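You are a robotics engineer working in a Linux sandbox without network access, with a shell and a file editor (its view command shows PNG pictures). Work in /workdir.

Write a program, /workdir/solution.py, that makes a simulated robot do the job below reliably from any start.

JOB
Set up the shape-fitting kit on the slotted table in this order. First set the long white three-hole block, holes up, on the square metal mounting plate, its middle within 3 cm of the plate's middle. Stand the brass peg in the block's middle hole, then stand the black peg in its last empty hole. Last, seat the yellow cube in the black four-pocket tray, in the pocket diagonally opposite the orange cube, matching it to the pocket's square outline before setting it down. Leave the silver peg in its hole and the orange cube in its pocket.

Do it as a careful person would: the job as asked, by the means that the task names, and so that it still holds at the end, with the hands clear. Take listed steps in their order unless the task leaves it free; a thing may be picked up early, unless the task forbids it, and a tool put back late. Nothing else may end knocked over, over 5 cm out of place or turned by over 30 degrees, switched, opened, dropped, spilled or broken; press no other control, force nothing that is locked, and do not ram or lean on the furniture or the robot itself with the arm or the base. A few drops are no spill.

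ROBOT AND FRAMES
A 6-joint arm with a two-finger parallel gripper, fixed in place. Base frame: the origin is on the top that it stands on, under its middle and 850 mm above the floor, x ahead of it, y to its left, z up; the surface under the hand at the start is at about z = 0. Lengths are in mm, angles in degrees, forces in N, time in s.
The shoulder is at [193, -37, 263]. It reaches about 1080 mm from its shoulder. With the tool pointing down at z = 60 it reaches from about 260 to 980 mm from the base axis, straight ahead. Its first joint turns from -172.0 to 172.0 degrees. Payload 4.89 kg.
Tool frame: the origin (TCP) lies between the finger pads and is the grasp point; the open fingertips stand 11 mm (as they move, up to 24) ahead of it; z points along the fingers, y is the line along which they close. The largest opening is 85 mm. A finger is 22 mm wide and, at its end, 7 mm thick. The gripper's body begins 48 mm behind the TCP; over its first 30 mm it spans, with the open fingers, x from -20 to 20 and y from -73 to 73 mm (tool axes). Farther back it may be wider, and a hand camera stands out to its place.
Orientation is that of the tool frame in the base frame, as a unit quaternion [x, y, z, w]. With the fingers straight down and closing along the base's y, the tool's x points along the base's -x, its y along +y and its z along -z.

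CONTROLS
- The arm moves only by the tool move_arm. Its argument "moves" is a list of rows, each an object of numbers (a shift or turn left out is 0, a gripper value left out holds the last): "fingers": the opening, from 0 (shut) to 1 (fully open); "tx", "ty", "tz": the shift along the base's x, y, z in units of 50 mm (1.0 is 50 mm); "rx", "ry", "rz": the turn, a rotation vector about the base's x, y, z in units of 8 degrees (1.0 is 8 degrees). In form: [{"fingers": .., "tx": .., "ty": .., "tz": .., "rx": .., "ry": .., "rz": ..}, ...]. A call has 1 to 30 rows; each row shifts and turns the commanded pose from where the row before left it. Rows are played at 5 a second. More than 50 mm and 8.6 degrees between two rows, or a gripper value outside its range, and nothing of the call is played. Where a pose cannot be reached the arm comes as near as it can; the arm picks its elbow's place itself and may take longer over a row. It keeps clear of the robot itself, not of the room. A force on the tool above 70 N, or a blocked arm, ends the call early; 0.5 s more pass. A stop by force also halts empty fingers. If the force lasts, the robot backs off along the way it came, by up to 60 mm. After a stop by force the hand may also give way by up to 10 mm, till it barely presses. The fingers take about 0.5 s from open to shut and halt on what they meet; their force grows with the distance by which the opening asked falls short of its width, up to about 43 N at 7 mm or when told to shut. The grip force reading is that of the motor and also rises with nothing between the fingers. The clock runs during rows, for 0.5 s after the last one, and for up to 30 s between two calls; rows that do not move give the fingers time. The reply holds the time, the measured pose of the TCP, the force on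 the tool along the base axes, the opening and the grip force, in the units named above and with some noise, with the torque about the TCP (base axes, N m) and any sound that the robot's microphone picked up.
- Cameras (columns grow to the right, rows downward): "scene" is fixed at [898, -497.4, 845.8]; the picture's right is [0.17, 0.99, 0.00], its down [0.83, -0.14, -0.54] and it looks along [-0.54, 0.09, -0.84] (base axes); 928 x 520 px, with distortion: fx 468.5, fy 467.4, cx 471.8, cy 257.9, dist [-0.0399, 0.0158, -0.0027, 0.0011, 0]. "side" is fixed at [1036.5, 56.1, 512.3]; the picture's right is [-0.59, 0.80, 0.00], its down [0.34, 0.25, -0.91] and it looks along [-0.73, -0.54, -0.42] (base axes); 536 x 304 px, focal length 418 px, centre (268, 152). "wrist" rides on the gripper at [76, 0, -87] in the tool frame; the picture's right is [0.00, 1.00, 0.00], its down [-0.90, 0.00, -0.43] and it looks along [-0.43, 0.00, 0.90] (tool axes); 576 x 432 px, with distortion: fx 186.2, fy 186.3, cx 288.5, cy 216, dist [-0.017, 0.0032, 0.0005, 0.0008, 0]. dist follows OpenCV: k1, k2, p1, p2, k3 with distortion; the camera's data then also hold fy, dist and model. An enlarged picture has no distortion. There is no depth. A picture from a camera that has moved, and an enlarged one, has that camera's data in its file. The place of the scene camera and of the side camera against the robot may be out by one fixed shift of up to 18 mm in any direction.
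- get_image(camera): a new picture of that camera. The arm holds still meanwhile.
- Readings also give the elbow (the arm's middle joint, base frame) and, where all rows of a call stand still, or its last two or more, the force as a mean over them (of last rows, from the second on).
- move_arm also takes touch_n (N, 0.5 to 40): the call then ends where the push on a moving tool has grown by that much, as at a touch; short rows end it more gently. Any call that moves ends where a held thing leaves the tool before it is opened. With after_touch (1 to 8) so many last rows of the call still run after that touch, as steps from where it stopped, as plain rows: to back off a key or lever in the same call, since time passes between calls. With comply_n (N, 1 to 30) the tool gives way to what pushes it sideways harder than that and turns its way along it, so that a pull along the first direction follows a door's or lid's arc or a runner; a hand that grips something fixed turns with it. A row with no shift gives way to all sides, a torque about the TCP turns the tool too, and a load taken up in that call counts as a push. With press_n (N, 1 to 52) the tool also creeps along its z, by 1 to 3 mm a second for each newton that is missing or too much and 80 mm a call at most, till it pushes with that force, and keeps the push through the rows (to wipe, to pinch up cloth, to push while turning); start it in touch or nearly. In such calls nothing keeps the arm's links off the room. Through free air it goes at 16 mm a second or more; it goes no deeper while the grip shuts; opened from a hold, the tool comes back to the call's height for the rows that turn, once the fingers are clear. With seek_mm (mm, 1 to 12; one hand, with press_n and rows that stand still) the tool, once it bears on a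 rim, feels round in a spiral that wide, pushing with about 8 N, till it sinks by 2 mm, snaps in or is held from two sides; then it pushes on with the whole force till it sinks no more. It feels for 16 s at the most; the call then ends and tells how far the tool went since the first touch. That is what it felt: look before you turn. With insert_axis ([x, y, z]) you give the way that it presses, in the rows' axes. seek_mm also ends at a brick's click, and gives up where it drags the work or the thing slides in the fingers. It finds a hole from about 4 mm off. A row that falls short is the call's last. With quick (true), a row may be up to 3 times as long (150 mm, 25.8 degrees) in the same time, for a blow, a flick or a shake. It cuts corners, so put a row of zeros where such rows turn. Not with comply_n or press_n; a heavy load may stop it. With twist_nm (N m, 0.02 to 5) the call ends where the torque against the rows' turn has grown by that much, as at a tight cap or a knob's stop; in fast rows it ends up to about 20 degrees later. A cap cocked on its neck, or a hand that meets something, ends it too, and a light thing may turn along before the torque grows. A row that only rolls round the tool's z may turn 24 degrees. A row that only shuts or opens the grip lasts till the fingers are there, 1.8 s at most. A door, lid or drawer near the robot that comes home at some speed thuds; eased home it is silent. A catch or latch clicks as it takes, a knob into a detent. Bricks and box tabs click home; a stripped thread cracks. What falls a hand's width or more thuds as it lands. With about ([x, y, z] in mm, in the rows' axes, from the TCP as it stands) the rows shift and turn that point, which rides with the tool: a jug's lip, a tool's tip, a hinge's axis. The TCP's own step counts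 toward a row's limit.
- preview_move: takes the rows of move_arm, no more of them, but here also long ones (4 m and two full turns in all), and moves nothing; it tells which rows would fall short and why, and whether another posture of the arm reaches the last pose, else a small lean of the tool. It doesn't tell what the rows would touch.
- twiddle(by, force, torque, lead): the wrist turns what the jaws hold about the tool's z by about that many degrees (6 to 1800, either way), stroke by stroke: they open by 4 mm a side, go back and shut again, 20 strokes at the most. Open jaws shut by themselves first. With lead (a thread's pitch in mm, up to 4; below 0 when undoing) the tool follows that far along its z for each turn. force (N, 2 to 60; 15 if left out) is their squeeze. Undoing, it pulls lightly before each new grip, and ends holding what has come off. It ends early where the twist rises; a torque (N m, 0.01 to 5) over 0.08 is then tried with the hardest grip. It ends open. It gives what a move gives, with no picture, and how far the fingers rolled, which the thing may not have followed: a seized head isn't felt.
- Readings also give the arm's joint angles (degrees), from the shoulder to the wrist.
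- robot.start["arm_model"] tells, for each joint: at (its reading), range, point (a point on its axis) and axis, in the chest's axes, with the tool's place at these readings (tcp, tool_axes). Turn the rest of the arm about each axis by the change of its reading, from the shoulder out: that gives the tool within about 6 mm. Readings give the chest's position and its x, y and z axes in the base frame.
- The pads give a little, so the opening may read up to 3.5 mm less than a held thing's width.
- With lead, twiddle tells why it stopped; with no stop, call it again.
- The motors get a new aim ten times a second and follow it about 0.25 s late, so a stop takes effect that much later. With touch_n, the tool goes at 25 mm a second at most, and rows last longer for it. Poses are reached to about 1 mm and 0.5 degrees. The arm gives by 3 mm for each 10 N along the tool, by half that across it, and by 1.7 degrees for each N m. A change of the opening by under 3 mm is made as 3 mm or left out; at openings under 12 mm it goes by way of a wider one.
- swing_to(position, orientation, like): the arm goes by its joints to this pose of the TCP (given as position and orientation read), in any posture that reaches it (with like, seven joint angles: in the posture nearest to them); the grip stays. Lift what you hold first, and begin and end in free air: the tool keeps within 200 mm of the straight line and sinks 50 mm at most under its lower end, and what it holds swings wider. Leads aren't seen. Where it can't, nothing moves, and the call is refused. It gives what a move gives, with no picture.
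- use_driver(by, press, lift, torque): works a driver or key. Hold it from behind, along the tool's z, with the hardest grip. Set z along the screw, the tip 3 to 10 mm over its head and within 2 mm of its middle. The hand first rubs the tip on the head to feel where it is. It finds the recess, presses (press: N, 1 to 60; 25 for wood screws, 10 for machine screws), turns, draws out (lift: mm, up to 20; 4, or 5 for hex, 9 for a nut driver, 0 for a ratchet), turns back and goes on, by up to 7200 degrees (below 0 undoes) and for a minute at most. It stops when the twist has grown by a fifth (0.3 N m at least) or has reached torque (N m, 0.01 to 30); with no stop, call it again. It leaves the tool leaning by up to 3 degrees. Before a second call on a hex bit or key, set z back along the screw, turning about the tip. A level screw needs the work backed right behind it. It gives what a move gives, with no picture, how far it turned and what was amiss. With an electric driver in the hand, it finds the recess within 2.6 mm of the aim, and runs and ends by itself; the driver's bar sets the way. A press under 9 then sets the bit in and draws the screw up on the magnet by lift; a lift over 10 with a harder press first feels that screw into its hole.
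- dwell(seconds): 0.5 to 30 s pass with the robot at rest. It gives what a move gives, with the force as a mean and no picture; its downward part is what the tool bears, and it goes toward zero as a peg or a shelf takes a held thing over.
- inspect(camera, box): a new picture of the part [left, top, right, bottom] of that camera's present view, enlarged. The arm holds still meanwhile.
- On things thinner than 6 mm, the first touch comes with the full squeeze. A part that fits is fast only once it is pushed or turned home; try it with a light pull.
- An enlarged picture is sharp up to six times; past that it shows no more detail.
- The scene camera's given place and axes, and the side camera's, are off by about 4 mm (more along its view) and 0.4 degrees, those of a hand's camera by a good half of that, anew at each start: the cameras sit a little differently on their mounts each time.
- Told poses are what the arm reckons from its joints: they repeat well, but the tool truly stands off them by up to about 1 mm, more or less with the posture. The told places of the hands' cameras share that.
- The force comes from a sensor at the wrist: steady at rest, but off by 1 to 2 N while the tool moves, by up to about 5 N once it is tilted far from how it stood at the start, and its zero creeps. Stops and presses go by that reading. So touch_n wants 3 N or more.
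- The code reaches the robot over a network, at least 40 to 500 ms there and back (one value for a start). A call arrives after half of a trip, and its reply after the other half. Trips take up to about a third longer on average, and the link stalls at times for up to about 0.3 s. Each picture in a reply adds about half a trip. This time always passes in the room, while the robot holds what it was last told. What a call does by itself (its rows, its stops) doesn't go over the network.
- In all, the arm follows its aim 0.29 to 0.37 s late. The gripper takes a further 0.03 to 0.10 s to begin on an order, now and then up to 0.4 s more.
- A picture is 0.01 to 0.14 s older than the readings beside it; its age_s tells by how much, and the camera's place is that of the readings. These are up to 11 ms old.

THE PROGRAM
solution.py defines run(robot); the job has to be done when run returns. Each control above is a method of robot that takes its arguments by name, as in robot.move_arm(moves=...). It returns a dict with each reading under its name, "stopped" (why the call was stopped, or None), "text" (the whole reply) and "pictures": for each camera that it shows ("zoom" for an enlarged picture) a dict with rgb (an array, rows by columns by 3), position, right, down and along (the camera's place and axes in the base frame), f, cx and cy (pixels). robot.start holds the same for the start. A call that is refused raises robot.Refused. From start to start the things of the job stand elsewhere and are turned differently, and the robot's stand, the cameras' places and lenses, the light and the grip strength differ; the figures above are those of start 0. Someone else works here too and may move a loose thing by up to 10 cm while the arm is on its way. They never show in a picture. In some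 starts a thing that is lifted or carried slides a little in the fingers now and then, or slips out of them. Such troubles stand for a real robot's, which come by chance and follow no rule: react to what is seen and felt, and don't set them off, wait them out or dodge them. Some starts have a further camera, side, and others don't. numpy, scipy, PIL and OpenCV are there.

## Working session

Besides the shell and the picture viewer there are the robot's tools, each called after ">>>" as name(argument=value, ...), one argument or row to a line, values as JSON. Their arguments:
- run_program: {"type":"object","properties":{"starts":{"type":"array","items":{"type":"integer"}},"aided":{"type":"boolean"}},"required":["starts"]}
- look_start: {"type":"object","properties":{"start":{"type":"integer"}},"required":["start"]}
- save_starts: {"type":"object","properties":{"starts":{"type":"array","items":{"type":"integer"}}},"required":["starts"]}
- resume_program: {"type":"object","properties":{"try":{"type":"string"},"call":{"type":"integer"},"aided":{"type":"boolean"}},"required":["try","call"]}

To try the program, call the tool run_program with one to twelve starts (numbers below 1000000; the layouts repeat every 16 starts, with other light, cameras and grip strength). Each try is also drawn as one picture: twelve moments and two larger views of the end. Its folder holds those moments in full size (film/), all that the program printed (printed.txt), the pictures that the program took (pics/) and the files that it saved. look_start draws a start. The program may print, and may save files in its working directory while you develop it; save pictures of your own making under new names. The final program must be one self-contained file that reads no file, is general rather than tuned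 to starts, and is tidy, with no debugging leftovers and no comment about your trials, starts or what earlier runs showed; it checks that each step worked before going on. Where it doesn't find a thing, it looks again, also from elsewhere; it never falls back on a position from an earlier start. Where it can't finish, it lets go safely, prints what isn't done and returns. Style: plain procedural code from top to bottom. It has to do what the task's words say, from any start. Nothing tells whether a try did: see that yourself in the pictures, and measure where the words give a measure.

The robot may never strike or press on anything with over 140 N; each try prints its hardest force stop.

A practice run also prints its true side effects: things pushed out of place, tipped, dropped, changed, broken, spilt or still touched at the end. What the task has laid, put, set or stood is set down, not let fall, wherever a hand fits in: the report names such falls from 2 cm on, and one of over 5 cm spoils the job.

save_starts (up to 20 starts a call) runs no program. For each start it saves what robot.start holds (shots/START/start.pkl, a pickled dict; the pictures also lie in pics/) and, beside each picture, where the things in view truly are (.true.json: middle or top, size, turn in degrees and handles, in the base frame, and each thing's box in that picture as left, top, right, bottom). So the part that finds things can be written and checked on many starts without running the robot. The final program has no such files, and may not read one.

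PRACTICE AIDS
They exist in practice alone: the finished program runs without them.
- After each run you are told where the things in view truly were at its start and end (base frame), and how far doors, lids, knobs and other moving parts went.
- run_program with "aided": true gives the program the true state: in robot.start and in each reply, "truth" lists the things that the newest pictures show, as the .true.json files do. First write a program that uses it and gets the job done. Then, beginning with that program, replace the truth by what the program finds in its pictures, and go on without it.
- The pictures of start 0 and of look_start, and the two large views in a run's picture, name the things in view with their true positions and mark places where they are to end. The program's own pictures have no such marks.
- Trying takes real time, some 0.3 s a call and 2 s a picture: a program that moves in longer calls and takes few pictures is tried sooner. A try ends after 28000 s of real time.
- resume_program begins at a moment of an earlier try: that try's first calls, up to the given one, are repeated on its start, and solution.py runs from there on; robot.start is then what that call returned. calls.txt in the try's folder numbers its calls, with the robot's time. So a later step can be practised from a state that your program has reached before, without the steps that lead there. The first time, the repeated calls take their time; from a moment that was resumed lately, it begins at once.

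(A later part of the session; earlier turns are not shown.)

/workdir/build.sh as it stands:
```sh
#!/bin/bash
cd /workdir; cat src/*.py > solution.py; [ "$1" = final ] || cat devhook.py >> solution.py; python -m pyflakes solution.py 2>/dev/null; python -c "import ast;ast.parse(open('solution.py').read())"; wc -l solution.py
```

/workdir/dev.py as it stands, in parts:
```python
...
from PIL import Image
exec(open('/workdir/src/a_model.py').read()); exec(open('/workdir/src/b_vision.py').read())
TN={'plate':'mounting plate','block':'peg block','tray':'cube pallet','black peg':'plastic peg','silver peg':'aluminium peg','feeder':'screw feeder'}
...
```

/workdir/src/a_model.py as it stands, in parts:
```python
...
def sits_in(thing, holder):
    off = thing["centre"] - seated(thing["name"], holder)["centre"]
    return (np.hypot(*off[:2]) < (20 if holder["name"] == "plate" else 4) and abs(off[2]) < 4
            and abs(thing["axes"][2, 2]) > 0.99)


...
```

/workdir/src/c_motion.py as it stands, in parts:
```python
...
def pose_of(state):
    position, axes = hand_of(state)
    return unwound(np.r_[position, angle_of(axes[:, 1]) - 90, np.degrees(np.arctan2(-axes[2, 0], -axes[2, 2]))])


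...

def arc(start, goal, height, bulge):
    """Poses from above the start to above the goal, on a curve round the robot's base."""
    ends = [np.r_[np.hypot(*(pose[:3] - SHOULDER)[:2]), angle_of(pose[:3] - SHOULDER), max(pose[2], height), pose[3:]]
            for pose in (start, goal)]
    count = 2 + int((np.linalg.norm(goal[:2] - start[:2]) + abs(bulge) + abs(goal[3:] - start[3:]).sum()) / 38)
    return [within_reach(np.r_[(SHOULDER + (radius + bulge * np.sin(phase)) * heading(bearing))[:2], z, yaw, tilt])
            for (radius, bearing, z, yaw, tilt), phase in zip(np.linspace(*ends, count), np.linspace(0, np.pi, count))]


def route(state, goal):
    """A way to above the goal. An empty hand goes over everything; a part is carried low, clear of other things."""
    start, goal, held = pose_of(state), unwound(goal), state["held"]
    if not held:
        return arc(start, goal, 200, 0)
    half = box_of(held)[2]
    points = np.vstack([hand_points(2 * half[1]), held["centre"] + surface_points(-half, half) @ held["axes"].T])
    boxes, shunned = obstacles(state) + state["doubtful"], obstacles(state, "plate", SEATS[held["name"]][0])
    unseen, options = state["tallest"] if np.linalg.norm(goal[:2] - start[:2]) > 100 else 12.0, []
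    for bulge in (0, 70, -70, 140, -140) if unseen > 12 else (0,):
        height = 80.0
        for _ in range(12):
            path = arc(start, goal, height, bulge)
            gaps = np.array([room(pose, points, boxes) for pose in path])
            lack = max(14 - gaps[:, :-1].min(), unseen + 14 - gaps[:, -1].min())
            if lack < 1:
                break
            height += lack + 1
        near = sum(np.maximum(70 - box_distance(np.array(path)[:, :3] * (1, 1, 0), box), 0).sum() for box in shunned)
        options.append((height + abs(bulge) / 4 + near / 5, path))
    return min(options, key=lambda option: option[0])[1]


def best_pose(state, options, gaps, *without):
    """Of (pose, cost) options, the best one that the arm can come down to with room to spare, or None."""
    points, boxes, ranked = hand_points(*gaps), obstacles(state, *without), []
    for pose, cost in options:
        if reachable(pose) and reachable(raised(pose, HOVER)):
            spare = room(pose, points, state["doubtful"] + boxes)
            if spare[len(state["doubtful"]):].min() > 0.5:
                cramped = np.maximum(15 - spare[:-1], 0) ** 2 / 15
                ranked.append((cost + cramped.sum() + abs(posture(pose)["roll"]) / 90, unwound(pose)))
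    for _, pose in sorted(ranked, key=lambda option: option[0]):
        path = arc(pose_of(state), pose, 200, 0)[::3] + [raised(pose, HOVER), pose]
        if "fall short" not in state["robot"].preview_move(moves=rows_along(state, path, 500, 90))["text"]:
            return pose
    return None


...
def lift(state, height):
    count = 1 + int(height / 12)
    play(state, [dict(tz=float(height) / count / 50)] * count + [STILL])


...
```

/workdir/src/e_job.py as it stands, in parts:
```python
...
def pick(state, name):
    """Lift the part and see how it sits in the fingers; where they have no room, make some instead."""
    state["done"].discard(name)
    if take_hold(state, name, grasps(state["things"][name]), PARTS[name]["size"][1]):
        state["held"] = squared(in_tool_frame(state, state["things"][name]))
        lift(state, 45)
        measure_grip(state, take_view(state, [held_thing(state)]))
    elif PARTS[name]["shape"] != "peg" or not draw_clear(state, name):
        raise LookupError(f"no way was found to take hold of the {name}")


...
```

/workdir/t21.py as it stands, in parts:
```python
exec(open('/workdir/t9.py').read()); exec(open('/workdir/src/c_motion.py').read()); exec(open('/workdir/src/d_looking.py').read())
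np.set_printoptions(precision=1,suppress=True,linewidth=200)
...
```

>>> run_program(
  starts=[2004,4002,4003,4004,4005,4006,4007],
  aided=true,
)

```text
start 2004: the program ran to its end; ended at 808 s after 448 calls; force stops 0; side effects: none; picture: runs/012_start2004/film.png
truly, at the start (base frame, mm): peg block middle [541.0, -150.0, 15.0], turned 0.0 degrees; mounting plate top [348.0, -215.0, 15.0], turned 0.0 degrees; brass peg middle [700.0, -325.0, 30.0], turned 0.0 degrees; peg block's middle hole top [541.0, -150.0, 5.0], turned 0.0 degrees; plastic peg middle [758.0, -439.0, 30.0], turned -18.0 degrees; peg block's right hole top [586.0, -150.0, 5.0], turned 0.0 degrees; yellow cube middle [77.0, -714.0, 25.0], turned 23.0 degrees; pallet's back right pocket top [379.0, -516.0, 4.0], turned 0.0 degrees; cube pallet middle [350.0, -545.0, 9.0], turned 0.0 degrees; orange cube middle [320.0, -575.0, 29.0], turned 0.0 degrees; aluminium peg middle [496.0, -150.0, 35.0], turned 0.0 degrees; feeder power switch middle [708.0, -571.0, 115.0], turned to -12.0 degrees (shut -12.0, open 12.0); socket screw middle [724.0, -610.0, 104.0], turned 83.0 degrees; socket screw middle [699.0, -654.0, 104.0], turned 5.0 degrees; hopper lid middle [728.0, -653.0, 148.0], turned to -0.0 degrees (shut 0.0, open 110.0); socket screw middle [753.0, -645.0, 104.0], turned 35.0 degrees
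truly, at the end (base frame, mm): peg block middle [349.0, -214.0, 30.0], turned -3.0 degrees; mounting plate top [348.0, -215.0, 15.0], turned 0.0 degrees; brass peg middle [349.0, -215.0, 50.0], turned -36.0 degrees; peg block's middle hole top [349.0, -214.0, 20.0], turned -3.0 degrees; plastic peg middle [394.0, -217.0, 50.0], turned -121.0 degrees; peg block's right hole top [394.0, -217.0, 20.0], turned -3.0 degrees; yellow cube middle [379.0, -516.0, 29.0], turned -180.0 degrees; pallet's back right pocket top [380.0, -515.0, 4.0], turned 0.0 degrees; aluminium peg middle [304.0, -211.0, 50.0], turned 25.0 degrees; red cube middle [76.0, -202.0, 25.0], turned -22.0 degrees
truly, parts that move: feeder power switch turns from -12 (shut) to 12 (open) degrees: -12 at the start, -12 to -12 on the way, -12 at the end; hopper lid turns from 0 (shut) to 110 (open) degrees: -0 at the start, -0 to -0 on the way, -0 at the end; emergency stop button slides from 0 (shut) to 5 (open) mm: 0 at the start, 0 to 0 on the way, 0 at the end; pendant power button slides from 0 (shut) to 2 (open) mm: -0 at the start, -0 to -0 on the way, -0 at the end
Trouble: the block slipped out of the fingers.
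The block is in place.
Trouble: the brass peg slipped out of the fingers.
The brass peg was put down, to be taken afresh.
The brass peg is in place.
Trouble: the black peg slipped out of the fingers.
The black peg was put down, to be taken afresh.
The black peg is in place.
Trouble: the yellow cube slipped out of the fingers.
The yellow cube is in place.
The kit is set up.

start 4002: the program ran to its end; ended at 753 s after 349 calls; force stops 0; side effects: none; picture: runs/012_start4002/film.png
truly, at the start (base frame, mm): peg block middle [309.0, -425.0, 15.0], turned 0.0 degrees; mounting plate top [248.0, -215.0, 15.0], turned 0.0 degrees; brass peg middle [600.0, -325.0, 30.0], turned 0.0 degrees; peg block's middle hole top [309.0, -425.0, 5.0], turned 0.0 degrees; plastic peg middle [448.0, -649.0, 30.0], turned -3.0 degrees; peg block's right hole top [354.0, -425.0, 5.0], turned 0.0 degrees; yellow cube middle [101.0, -863.0, 25.0], turned -156.0 degrees; pallet's back right pocket top [279.0, -516.0, 4.0], turned 0.0 degrees; aluminium peg middle [264.0, -425.0, 35.0], turned 0.0 degrees; orange cube middle [220.0, -575.0, 29.0], turned 0.0 degrees; cube pallet middle [250.0, -545.0, 9.0], turned 0.0 degrees; red cube middle [-24.0, -202.0, 25.0], turned -22.0 degrees; blue cube middle [-49.0, -575.0, 25.0], turned 3.0 degrees; feeder power switch middle [608.0, -571.0, 115.0], turned to -12.0 degrees (shut -12.0, open 12.0)
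truly, at the end (base frame, mm): peg block middle [357.0, -214.0, 29.0], turned -1.0 degrees; mounting plate top [248.0, -215.0, 15.0], turned 0.0 degrees; brass peg middle [600.0, -325.0, 30.0], turned 0.0 degrees; peg block's middle hole top [355.0, -214.0, 19.0], turned -1.0 degrees; plastic peg middle [448.0, -649.0, 30.0], turned -3.0 degrees; peg block's right hole top [399.0, -215.0, 10.0], turned -1.0 degrees; yellow cube middle [101.0, -863.0, 25.0], turned -156.0 degrees; pallet's back right pocket top [279.0, -516.0, 4.0], turned 0.0 degrees
truly, parts that move: feeder power switch turns from -12 (shut) to 12 (open) degrees: -12 at the start, -12 to -12 on the way, -12 at the end; hopper lid turns from 0 (shut) to 110 (open) degrees: -0 at the start, -0 to -0 on the way, -0 at the end; emergency stop button slides from 0 (shut) to 5 (open) mm: 0 at the start, 0 to 0 on the way, 0 at the end; pendant power button slides from 0 (shut) to 2 (open) mm: -0 at the start, -0 to -0 on the way, -0 at the end
Trouble: the block slipped out of the fingers.
Trouble: the block was not found.
Trouble: the block was not found.
Trouble: the block was not found.
Not done: block, brass peg, black peg, yellow cube.

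start 4003: the program ran to its end; ended at 462 s after 244 calls; force stops 0; side effects: none; picture: runs/012_start4003/film.png
truly, at the start (base frame, mm): peg block middle [586.0, 99.0, 15.0], turned 135.0 degrees; mounting plate top [542.0, -238.0, 15.0], turned 135.0 degrees; brass peg middle [371.0, 88.0, 30.0], turned 135.0 degrees; peg block's middle hole top [586.0, 99.0, 5.0], turned 135.0 degrees; plastic peg middle [486.0, 139.0, 30.0], turned -107.0 degrees; peg block's right hole top [555.0, 131.0, 5.0], turned 135.0 degrees; yellow cube middle [1033.0, -114.0, 25.0], turned -159.0 degrees; pallet's back right pocket top [733.0, -4.0, 4.0], turned 135.0 degrees
truly, at the end (base frame, mm): peg block middle [541.0, -237.0, 30.0], turned 135.0 degrees; mounting plate top [542.0, -238.0, 15.0], turned 135.0 degrees; brass peg middle [541.0, -237.0, 50.0], turned 105.0 degrees; peg block's middle hole top [541.0, -237.0, 20.0], turned 135.0 degrees; plastic peg middle [510.0, -206.0, 50.0], turned -152.0 degrees; peg block's right hole top [509.0, -206.0, 20.0], turned 135.0 degrees; yellow cube middle [733.0, -4.0, 29.0], turned -45.0 degrees; pallet's back right pocket top [733.0, -4.0, 4.0], turned 135.0 degrees; aluminium peg middle [572.0, -269.0, 50.0], turned 125.0 degrees; cube pallet middle [774.0, -4.0, 9.0], turned 135.0 degrees; orange cube middle [816.0, -4.0, 29.0], turned 135.0 degrees; red cube middle [725.0, -440.0, 25.0], turned 113.0 degrees
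truly, parts that move: feeder power switch turns from -12 (shut) to 12 (open) degrees: -12 at the start, -12 to -12 on the way, -12 at the end; hopper lid turns from 0 (shut) to 110 (open) degrees: -0 at the start, -0 to -0 on the way, -0 at the end; emergency stop button slides from 0 (shut) to 5 (open) mm: 0 at the start, 0 to 0 on the way, 0 at the end; pendant power button slides from 0 (shut) to 2 (open) mm: -0 at the start, -0 to -0 on the way, -0 at the end
Trouble: the block slipped out of the fingers.
The block is in place.
The brass peg is in place.
The black peg is in place.
Trouble: the yellow cube slipped out of the fingers.
The yellow cube is in place.
The kit is set up.

start 4004: the program ran to its end; ended at 693 s after 343 calls; force stops 0; side effects: peg block tipped; aluminium peg tipped; aluminium peg was pushed out of place; picture: runs/012_start4004/film.png
truly, at the start (base frame, mm): peg block middle [541.0, -150.0, 15.0], turned 0.0 degrees; mounting plate top [348.0, -215.0, 15.0], turned 0.0 degrees; brass peg middle [700.0, -325.0, 30.0], turned 0.0 degrees; peg block's middle hole top [541.0, -150.0, 5.0], turned 0.0 degrees; plastic peg middle [758.0, -439.0, 30.0], turned -18.0 degrees; peg block's right hole top [586.0, -150.0, 5.0], turned 0.0 degrees; yellow cube middle [77.0, -714.0, 25.0], turned 23.0 degrees; pallet's back right pocket top [379.0, -516.0, 4.0], turned 0.0 degrees; aluminium peg middle [496.0, -150.0, 35.0], turned 0.0 degrees; cube pallet middle [350.0, -545.0, 9.0], turned 0.0 degrees; orange cube middle [320.0, -575.0, 29.0], turned 0.0 degrees; feeder power switch middle [708.0, -571.0, 115.0], turned to -12.0 degrees (shut -12.0, open 12.0); red cube middle [76.0, -202.0, 25.0], turned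 -22.0 degrees
truly, at the end (base frame, mm): peg block middle [347.0, -54.0, 30.0], turned 8.0 degrees; mounting plate top [348.0, -215.0, 15.0], turned 0.0 degrees; brass peg middle [700.0, -325.0, 30.0], turned 0.0 degrees; peg block's middle hole top [348.0, -64.0, 30.0], turned 8.0 degrees; plastic peg middle [758.0, -439.0, 30.0], turned -18.0 degrees; peg block's right hole top [393.0, -58.0, 30.0], turned 8.0 degrees; yellow cube middle [77.0, -714.0, 25.0], turned 23.0 degrees; pallet's back right pocket top [379.0, -516.0, 4.0], turned 0.0 degrees; pendant power button middle [73.0, -950.0, 44.0], slid to -0.0 (shut 0.0, open 2.0); emergency stop button middle [25.0, -953.0, 60.0], slid to 0.0 (shut 0.0, open 5.0); teach pendant middle [46.0, -1038.0, 14.0], turned 0.0 degrees; drilled aluminium bar middle [346.0, -829.0, 6.0], turned 0.0 degrees
truly, parts that move: feeder power switch turns from -12 (shut) to 12 (open) degrees: -12 at the start, -12 to -12 on the way, -12 at the end; hopper lid turns from 0 (shut) to 110 (open) degrees: -0 at the start, -0 to -0 on the way, -0 at the end; emergency stop button slides from 0 (shut) to 5 (open) mm: 0 at the start, 0 to 0 on the way, 0 at the end; pendant power button slides from 0 (shut) to 2 (open) mm: -0 at the start, -0 to -0 on the way, -0 at the end
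Trouble: the block slipped out of the fingers.
Trouble: the block was not found.
Trouble: the block was not found.
Trouble: the block was not found.
Not done: block, brass peg, black peg, yellow cube.

start 4005: the program ran to its end; ended at 509 s after 268 calls; force stops 0; side effects: none; picture: runs/012_start4005/film.png
truly, at the start (base frame, mm): peg block middle [351.0, -475.0, 15.0], turned 90.0 degrees; mounting plate top [215.0, -552.0, 15.0], turned 90.0 degrees; brass peg middle [325.0, -200.0, 30.0], turned 90.0 degrees; peg block's middle hole top [351.0, -475.0, 5.0], turned 90.0 degrees; plastic peg middle [440.0, -357.0, 30.0], turned 164.0 degrees; peg block's right hole top [351.0, -430.0, 5.0], turned 90.0 degrees; yellow cube middle [439.0, -765.0, 25.0], turned -58.0 degrees; pallet's back right pocket top [516.0, -521.0, 4.0], turned 90.0 degrees; red cube middle [202.0, -824.0, 25.0], turned 68.0 degrees; aluminium peg middle [351.0, -520.0, 35.0], turned 90.0 degrees
truly, at the end (base frame, mm): peg block middle [215.0, -551.0, 30.0], turned 90.0 degrees; mounting plate top [215.0, -552.0, 15.0], turned 90.0 degrees; brass peg middle [215.0, -551.0, 50.0], turned 62.0 degrees; peg block's middle hole top [215.0, -551.0, 20.0], turned 90.0 degrees; plastic peg middle [215.0, -506.0, 50.0], turned 136.0 degrees; peg block's right hole top [215.0, -506.0, 20.0], turned 90.0 degrees; yellow cube middle [516.0, -534.0, 29.0], turned -180.0 degrees; pallet's back right pocket top [516.0, -534.0, 4.0], turned 90.0 degrees; aluminium peg middle [216.0, -596.0, 50.0], turned 82.0 degrees; cube pallet middle [545.0, -564.0, 9.0], turned 90.0 degrees; red cube middle [202.0, -824.0, 25.0], turned 68.0 degrees; orange cube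 middle [576.0, -595.0, 29.0], turned 90.0 degrees
truly, parts that move: feeder power switch turns from -12 (shut) to 12 (open) degrees: -12 at the start, -12 to -12 on the way, -12 at the end; hopper lid turns from 0 (shut) to 110 (open) degrees: -0 at the start, -0 to -0 on the way, -0 at the end
Trouble: the block slipped out of the fingers.
The block is in place.
The brass peg is in place.
Trouble: the black peg slipped out of the fingers.
The black peg is in place.
Trouble: the yellow cube slipped out of the fingers.
The yellow cube is in place.
The kit is set up.

start 4006: the program ran to its end; ended at 740 s after 359 calls; force stops 0; side effects: aluminium peg tipped; aluminium peg was pushed out of place; peg block was dropped, not set down; picture: runs/012_start4006/film.png
truly, at the start (base frame, mm): peg block middle [552.0, -229.0, 15.0], turned 0.0 degrees; mounting plate top [248.0, -215.0, 15.0], turned 0.0 degrees; brass peg middle [600.0, -325.0, 30.0], turned 0.0 degrees; peg block's middle hole top [552.0, -229.0, 5.0], turned 0.0 degrees; plastic peg middle [399.0, -454.0, 30.0], turned 62.0 degrees; peg block's right hole top [597.0, -229.0, 5.0], turned 0.0 degrees; yellow cube middle [199.0, -684.0, 25.0], turned -101.0 degrees; pallet's back right pocket top [279.0, -516.0, 4.0], turned 0.0 degrees; aluminium peg middle [507.0, -229.0, 35.0], turned 0.0 degrees
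truly, at the end (base frame, mm): peg block middle [119.0, -245.0, 26.0], turned -17.0 degrees; mounting plate top [248.0, -215.0, 15.0], turned 0.0 degrees; brass peg middle [600.0, -325.0, 30.0], turned 0.0 degrees; peg block's middle hole top [121.0, -245.0, 16.0], turned -17.0 degrees; plastic peg middle [399.0, -454.0, 30.0], turned 62.0 degrees; peg block's right hole top [163.0, -258.0, 22.0], turned -17.0 degrees; yellow cube middle [199.0, -684.0, 25.0], turned -101.0 degrees; pallet's back right pocket top [279.0, -516.0, 4.0], turned 0.0 degrees; emergency stop button middle [-75.0, -953.0, 60.0], slid to 0.0 (shut 0.0, open 5.0); pendant power button middle [-27.0, -950.0, 44.0], slid to -0.0 (shut 0.0, open 2.0); teach pendant middle [-54.0, -1038.0, 14.0], turned 0.0 degrees; blue cube middle [-49.0, -575.0, 25.0], turned 3.0 degrees; drilled aluminium bar middle [246.0, -829.0, 6.0], turned 0.0 degrees
truly, parts that move: feeder power switch turns from -12 (shut) to 12 (open) degrees: -12 at the start, -12 to -12 on the way, -12 at the end; hopper lid turns from 0 (shut) to 110 (open) degrees: -0 at the start, -0 to -0 on the way, -0 at the end; pendant power button slides from 0 (shut) to 2 (open) mm: -0 at the start, -0 to -0 on the way, -0 at the end; emergency stop button slides from 0 (shut) to 5 (open) mm: 0 at the start, 0 to 0 on the way, 0 at the end
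Trouble: the block slipped out of the fingers.
Trouble: the block was not found.
Trouble: the block was not found.
Trouble: the block was not found.
Not done: block, brass peg, black peg, yellow cube.

start 4007: the program ran to its end; ended at 762 s after 343 calls; force stops 0; side effects: peg block tipped; aluminium peg tipped; aluminium peg was pushed out of place; peg block was dropped, not set down; picture: runs/012_start4007/film.png
truly, at the start (base frame, mm): peg block middle [378.0, -403.0, 15.0], turned 90.0 degrees; mounting plate top [215.0, -551.0, 15.0], turned 90.0 degrees; brass peg middle [325.0, -200.0, 30.0], turned 90.0 degrees; peg block's middle hole top [378.0, -403.0, 5.0], turned 90.0 degrees; plastic peg middle [450.0, -116.0, 30.0], turned -156.0 degrees; peg block's right hole top [378.0, -358.0, 5.0], turned 90.0 degrees; yellow cube middle [761.0, -715.0, 25.0], turned 124.0 degrees; pallet's back right pocket top [516.0, -520.0, 4.0], turned 90.0 degrees; aluminium peg middle [378.0, -448.0, 35.0], turned 90.0 degrees
truly, at the end (base frame, mm): peg block middle [401.0, -552.0, 15.0], turned 89.0 degrees; mounting plate top [215.0, -551.0, 15.0], turned 90.0 degrees; brass peg middle [325.0, -200.0, 30.0], turned 90.0 degrees; peg block's middle hole top [401.0, -552.0, 25.0], turned 89.0 degrees; plastic peg middle [450.0, -116.0, 30.0], turned -156.0 degrees; peg block's right hole top [402.0, -507.0, 25.0], turned 89.0 degrees; yellow cube middle [761.0, -715.0, 25.0], turned 124.0 degrees; pallet's back right pocket top [524.0, -523.0, 4.0], turned 96.0 degrees; red cube middle [202.0, -824.0, 25.0], turned 68.0 degrees
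truly, parts that move: feeder power switch turns from -12 (shut) to 12 (open) degrees: -12 at the start, -12 to -12 on the way, -12 at the end; hopper lid turns from 0 (shut) to 110 (open) degrees: -0 at the start, -0 to -0 on the way, -0 at the end; pendant power button slides from 0 (shut) to 2 (open) mm: -0 at the start, -0 to -0 on the way, -0 at the end; emergency stop button slides from 0 (shut) to 5 (open) mm: 0 at the start, 0 to 0 on the way, 0 at the end
Trouble: the block slipped out of the fingers.
Trouble: the block was not found.
Trouble: the block was not found.
Trouble: the block was not found.
Not done: block, brass peg, black peg, yellow cube.
```

```bash
cd /workdir && for d in runs/00[789]*; do echo "$d $(grep -c 'slipped' $d/printed.txt) $(grep slipped $d/printed.txt | sed 's/Trouble: the //; s/ slipped.*//' | sort | uniq -c | tr -s ' ' | tr '\n' ',')"; done; for s in 4002 4006; do grep -A14 "@@ drop" runs/012_start$s/log.txt | cut -c1-200; done; grep -h "route z" runs/00[789]*/log.txt | awk '{print $3}' | sort | uniq -c | sort -k1nr | head -20
```

```text
runs/007_start16 0 
runs/008_start10 0 
runs/008_start13 1  1 brass peg,
runs/008_start2 0 
runs/008_start3 0 
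runs/008_start5 1  1 black peg,
runs/008_start7 0 
runs/009_start11 0 
runs/009_start17 6  4 black peg, 2 block,
runs/009_start20 0 
runs/009_start22 0 
runs/009_start24 2  2 brass peg,
runs/009_start25 0 
runs/009_start26 0 
runs/009_start27 0 
runs/009_start28 0 
runs/009_start30 0 
runs/009_start31 0 
runs/009_start9 1  1 black peg,
  167 @@ drop at [ 350.6 -214.1  111.4   -0.1   -0.2]
  175 ## Trouble: the block slipped out of the fingers.
  183 confirm #32 False block [ 356.9 -214.8   29.3] y-1 up0.98 s0.94 ERR [-0.1 -0.8  0.3] tilt11 bl0.86 si0.75 si0.12
  195   search 0.0 False block [ 358.4 -216.1   15. ] y-0 up1.00 s0.28 ERR [  1.4  -2.1 -14. ] tilt11 ['0.71', '0.30', '0.29']
  195   search 15.000000000002812 False block [ 358.5 -214.9   30. ] y1 up1.00 s0.33 ERR [ 1.5 -0.9  1. ] tilt11 ['0.77', '0.29', '0.25']
  205 confirm #38 False block [ 357.  -214.6   29.4] y-1 up0.98 s0.91 ERR [ 0.  -0.6  0.4] tilt11 bl0.84 si0.82 si0.21
  211 confirm #40 False block [ 357.1 -214.6   28.9] y-1 up0.98 s0.88 ERR [ 0.1 -0.6 -0.1] tilt11 bl0.82 si0.78 si0.21
  217 confirm #42 False block [ 448.3 -222.2   17.3] y-9 up1.00 s0.13 ERR [ 91.3  -8.2 -11.7] tilt11 bl0.16 si0.10 si0.21
  308   search 0.0 False block [ 358.9 -214.8   15. ] y1 up1.00 s0.33 ERR [  1.9  -0.8 -14. ] tilt11 ['0.78', '0.51', '0.49']
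  308   search 15.000000000002812 False block [ 359.  -214.6   30. ] y1 up1.00 s0.40 ERR [ 2.  -0.6  1. ] tilt11 ['0.86', '0.29', '0.27']
  308   search 18.000000000000746 False block [ 177.3 -493.5   33. ] y-0 up1.00 s0.17 ERR [-179.7 -279.5    4. ] tilt11 ['0.23', '0.19', '0.19']
  308   search 4.000000000000746 False block [ 175.8 -586.2   19. ] y-0 up1.00 s0.11 ERR [-181.2 -372.2  -10. ] tilt11 ['0.20', '0.18', '0.15']
  340 confirm #72 False block [ 356.9 -214.7   28.8] y-1 up0.98 s0.89 ERR [-0.1 -0.7 -0.2] tilt11 bl0.82 si0.78 si0.10
  346 confirm #74 False block [ 357.1 -214.6   29.3] y-1 up0.98 s0.88 ERR [ 0.1 -0.6  0.3] tilt11 bl0.82 si0.83 si0.19
  359 confirm #76 False block [  -62.5 -1068.     15. ] y0 up1.00 s0.32 ERR [-419.5 -854.   -14. ] tilt11 bl0.32 si0.13 si0.20
  161 @@ drop at [ 149.2 -223.2  138.1    0.3    0. ]
  169 ## Trouble: the block slipped out of the fingers.
  176 confirm #32 False block [ 147.6 -223.3   22.1] y2 up1.00 s0.07 ERR [28.6 21.7 -3.9] tilt8 bl0.04 si0.15 si0.22
  186   search 0.0 False block [ 117.9 -245.4   15. ] y163 up1.00 s0.41 ERR [ -1.1  -0.4 -11. ] tilt8 ['0.91', '0.40', '0.38']
  186   search 15.000000000004462 False block [ 160.1 -258.8   30. ] y162 up1.00 s0.40 ERR [ 41.1 -13.8   4. ] tilt8 ['0.76', '0.25', '0.21']
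  195 confirm #38 False block [ 119.  -245.2   25.6] y163 up0.99 s0.98 ERR [ 0.  -0.2 -0.4] tilt8 bl0.98 si0.43 si0.58
  200 confirm #40 False block [ 161.7 -258.5   32. ] y163 up0.99 s0.61 ERR [ 42.7 -13.5   6. ] tilt8 bl0.49 si0.14 si0.20
  207 confirm #42 False block [  28.3 -237.1   23.8] y8 up0.99 s0.34 ERR [-90.7   7.9  -2.2] tilt8 bl0.27 si0.24 si0.60
  217 confirm #44 False block [376.1 -50.7  14.8] y-0 up1.00 s0.25 ERR [257.1 194.3 -11.2] tilt8 bl0.19 si0.12 si0.05
  304   search 0.0 False block [ 113.  -241.8   15. ] y164 up1.00 s0.41 ERR [ -6.    3.2 -11. ] tilt8 ['0.69', '0.52', '0.44']
  304   search 15.000000000004462 False block [ 160.3 -258.    30. ] y165 up1.00 s0.26 ERR [ 41.3 -13.    4. ] tilt8 ['0.52', '0.23', '0.19']
  304   search 17.999999999998227 False block [ 318.5 -621.8   33. ] y13 up1.00 s0.11 ERR [ 199.5 -376.8    7. ] tilt8 ['0.22', '0.19', '0.16']
  304   search 3.999999999998227 False block [ 177.9 -585.3   19. ] y-0 up1.00 s0.08 ERR [  58.9 -340.3   -7. ] tilt8 ['0.16', '0.14', '0.14']
  332    SHORT [  93.9 -327.1  200. ] [92.6, -395.0, 216.9] clock: 331.9 position: [92.6, -395.0, 216.9] orientation: [0.607, 0.794, -0.013, 0.017] ft_force: [0.1, -0.6, 0.1] torque: [0.07, -0.02, 0.0
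  334 confirm #74 False block [ 119.  -245.    25.8] y162 up0.99 s0.98 ERR [ 0.  -0.  -0.2] tilt8 bl0.98 si0.13 si0.15
     19 z128
     18 z129
     10 z99
      7 z116
      7 z98
      6 z117
      3 z130
      3 z131
      2 z102
      2 z118
      2 z120
      1 z105
      1 z112
      1 z119
      1 z135
      1 z168
      1 z190
      1 z207
      1 z218
      1 z219
```

View /workdir/runs/012_start4002/film.png

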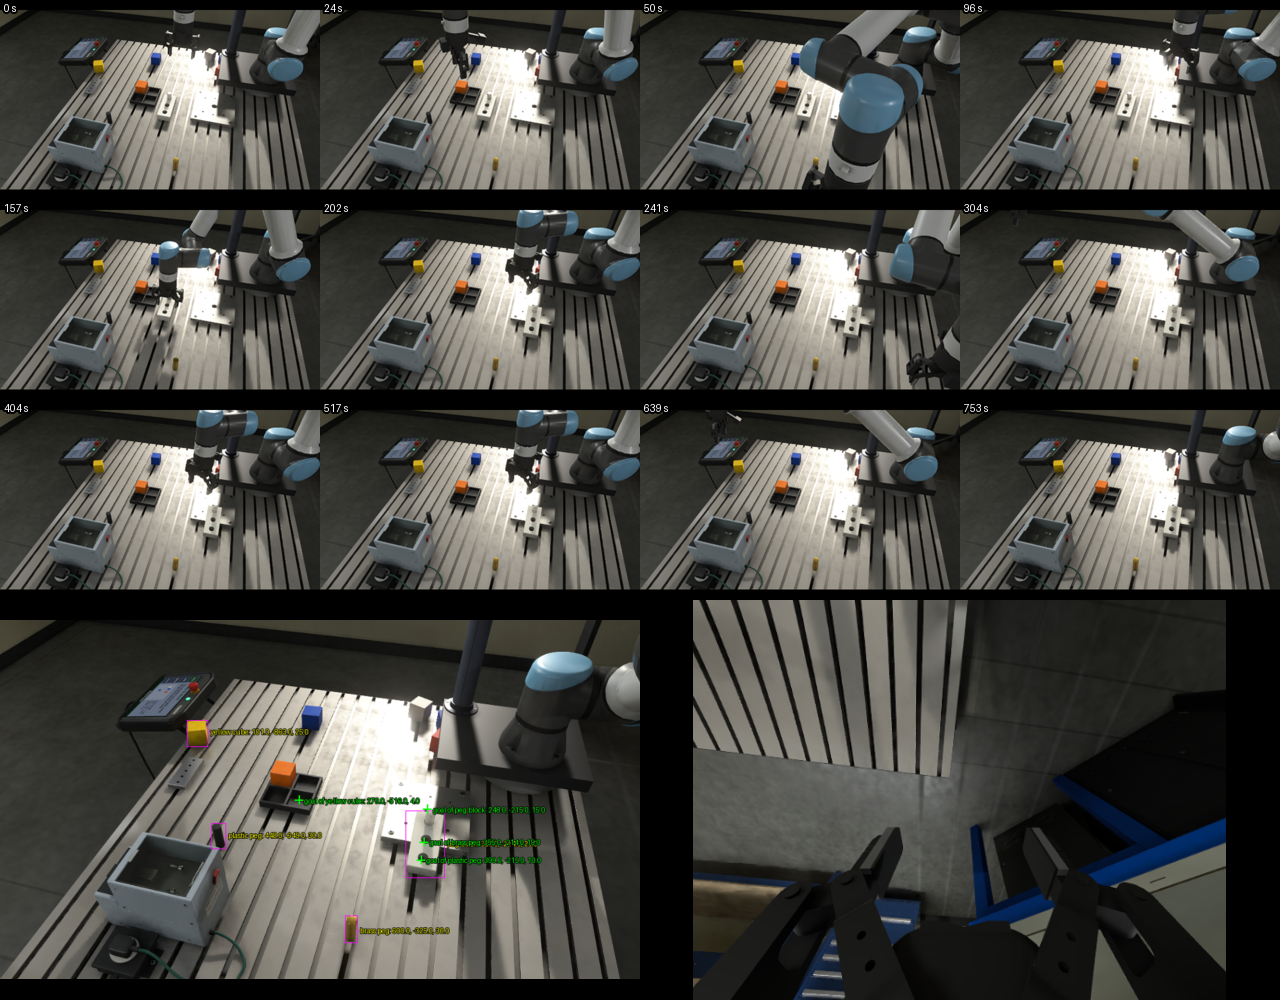

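```bash
cd /workdir && grep -h "@@ drop" runs/012*400[3457]/log.txt | cut -c1-80; grep -H " grip #.* block " runs/00[789]*/log.txt runs/01[012]*/log.txt | sed 's/runs\///; s/\/log.txt//' | awk '{for(i=1;i<=NF;i++) if($i=="tilt"){t=$(i+1)}; if (t>2||t<-2) print}' | cut -c1-150; grep -B3 -A3 "block slipped" runs/009_start17/log.txt | cut -c1-160; grep -h "spare cube" runs/00[789]*/log.txt | sed 's/.*\[\x27/[/' 
```

```text
  165 @@ drop at [ 612.2 -306.4   99.   -45.     0.3]
  367 @@ drop at [725.9 -17.3  78.4 -44.8 -20.1]
  153 @@ drop at [ 350.3 -107.3   97.6    0.    -0.6]
  164 @@ drop at [ 120.7 -501.9   98.4  -89.7    0.2]
  393 @@ drop at [ 525.9 -533.6   74.8  -90.    -0. ]
  169 @@ drop at [ 324.8 -558.6   99.2  -90.    -0. ]
008_start13:  150  grip #28 [-12.8   0.4  10.2] tilt 3.0 block [ 215.9 -501.7   87.7] y90 up1.00 s0.97 ERR [-0.1 -0.7  0.7] tilt4 F 31.8
008_start13:  154  grip #29 [-13.    0.4  11.1] tilt 4.2 block [ 214.6 -501.    43.5] y91 up1.00 s0.97 ERR [ 0.6 -1.   0.5] tilt1 F 31.9
008_start5:  144  grip #28 [-48.6  -0.7  19.6] tilt 9.8 block [ 215.2 -551.6   87.1] y90 up0.99 s0.91 ERR [-0.8  0.4 -0.9] tilt8 F 23.4
008_start5:  148  grip #29 [-48.4  -0.5  23.9] tilt 14.7 block [ 214.8 -550.7   40.2] y90 up1.00 s0.90 ERR [-0.2 -0.7  0.2] tilt6 F 24.2
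008_start5:  154  grip #30 [-48.3  -0.8  24.2] tilt 15.0 block [ 215.3 -550.9   42.7] y90 up1.00 s0.92 ERR [-0.7 -0.9 -0.3] tilt1 F 23.6
010_start2002:  231  grip #41 [18.  -0.3  5.2] tilt 9.1 block [ 366.2 -238.6   72. ] y-16 up0.99 s0.65 ERR [ 0.2 -0.6 -0. ] tilt10 F 41.5
010_start2002:  237  grip #42 [18.3 -1.1  8.3] tilt 6.0 block [ 249.6 -216.3  112.9] y33 up1.00 s0.76 ERR [ 1.6 -0.3 -0.1] tilt3 F 39.1
010_start2002:  242  grip #43 [18.3 -0.8  8.3] tilt 5.5 block [ 248.2 -215.5   44.1] y33 up1.00 s0.77 ERR [ 1.2 -0.5 -0.9] tilt0 F 38.8
  165  pose [ 215.  -557.5   38.1  -89.9   -0.2] 4.4
  165  route z98
  169    stop [458.6, -357.2, 98.1] [0.4, -1.6, -1.2] stopped in row 13: the held thing left the tool; the commanded pose is
  171 ## Trouble: the block slipped out of the fingers.
  179 confirm #32 False block [ 459.2 -347.7   15. ] y-91 up1.00 s0.13 ERR [ 11.2 -40.7   0. ] tilt0 bl0.11 si0.15 si0.41
  190   search 0.0 False block [ 448.1 -307.4   15. ] y90 up1.00 s0.89 ERR [ 0.1 -0.4 -0. ] tilt0 ['1.42', '0.42', '0.42']
  190   search 15.000000000003185 False block [ 242.4 -573.    30. ] y116 up1.00 s0.11 ERR [-205.6 -266.    15. ] tilt0 ['0.26', '0.19', '0.19']
--
  216  lower False [ 448.7 -306.9   23.   -90.3    0.1] [-0.2, -0.8, 0.0]
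  216  again #40 block [ 448.3 -306.8   15. ] y90 up1.00 s0.97 ERR [ 0.3  0.2 -0. ] tilt0
  220    stop [448.9, -306.9, 68.1] [0.0, -0.5, -1.3] stopped in row 5: the held thing left the tool; the commanded pose is 
  222 ## Trouble: the block slipped out of the fingers.
  230 confirm #42 True block [ 449.5 -306.7   15. ] y90 up1.00 s0.97 ERR [-0.5 -0.7  0. ] tilt0 bl0.90 si0.78 si0.41
  230  pose [ 449.5 -312.7   23.7  -90.3    0. ] 11.1
  239  again #43 block [ 449.6 -306.2   15. ] y90 up1.00 s0.98 ERR [-0.4 -0.2  0. ] tilt0
[1.23', '1.12', '1.10', '0.89', '0.41', '0.40']
[1.17', '1.13', '0.56', '0.54', '0.53', '0.50']
[1.18', '1.16', '1.15', '0.88', '0.46', '0.44']
[1.25', '1.05', '0.42', '0.40', '0.40', '0.39']
[1.18', '1.16', '1.11', '1.01', '0.46', '0.44']
[1.10', '1.10', '1.05', '0.91', '0.53', '0.37']
[1.18', '1.13', '1.10', '0.98', '0.43', '0.38']
[1.25', '1.20', '1.14', '1.03', '0.53', '0.45']
[1.21', '1.19', '1.15', '1.00', '0.46', '0.41']
[1.27', '1.11', '0.52', '0.51', '0.49', '0.49']
[1.19', '0.51', '0.46', '0.45', '0.43', '0.41']
[1.20', '1.16', '1.15', '0.98', '0.46', '0.42']
[1.19', '0.95', '0.48', '0.44', '0.43', '0.41']
[1.21', '1.17', '0.61', '0.53', '0.52', '0.46']
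[1.20', '1.19', '1.15', '1.00', '0.61', '0.44']
[1.24', '1.18', '0.63', '0.58', '0.54', '0.45']
[1.15', '1.08', '1.07', '0.95', '0.54', '0.47']
[1.23', '1.16', '1.15', '0.97', '0.45', '0.41']
[1.23', '0.48', '0.48', '0.46', '0.44', '0.42']
```

```bash
cd /workdir && python - <<'E'
def edit(p,*pairs):
    s=open(p).read()
    for a,b in pairs:
        assert s.count(a)==1,(a,s.count(a)); s=s.replace(a,b)
    open(p,'w').write(s)
edit('src/a_model.py',('and abs(thing["axes"][2, 2]) > 0.99)','and abs(thing["axes"][:, 2] @ holder["axes"][:, 2]) > 0.99)'))
edit('src/c_motion.py',
('def arc(start, goal, height, bulge):','def arc(start, goal, height, bulge=0, step=38):'),
('abs(goal[3:] - start[3:]).sum()) / 38)','abs(goal[3:] - start[3:]).sum()) / step)'),
('return arc(start, goal, 200, 0)','return arc(start, goal, 200)'),
('arc(pose_of(state), pose, 200, 0)','arc(pose_of(state), pose, 200)'),
('''    unseen, options = state["tallest"] if np.linalg.norm(goal[:2] - start[:2]) > 100 else 12.0, []
    for bulge in (0, 70, -70, 140, -140) if unseen > 12 else (0,):
        height = 80.0
        for _ in range(12):
            path = arc(start, goal, height, bulge)
''','''    far, options = np.linalg.norm(goal[:2] - start[:2]) > 100, []
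    unseen = state["tallest"] if far else 12.0  # how high a thing may stand that is not among the boxes
    if held["name"] == "block" and unseen < 100:  # a higher fall could throw the silver peg out
        unseen = 30 + abs(held["centre"][0]) / 2
    for bulge in (0, 70, -70, 140, -140) if far else (0,):
        height = 60.0 if held["name"] == "block" else 80.0
        for _ in range(12):
            path = arc(start, goal, height, bulge, 19)
'''),
('options.append((height + abs(bulge) / 4 + near / 5, path))','options.append((height + abs(bulge) / 4 + near / 10, path))'))
edit('src/e_job.py',('lift(state, 45)','lift(state, 40)'))
E
./build.sh; awk 'length>120' src/*.py
```

```text
1252 solution.py
```

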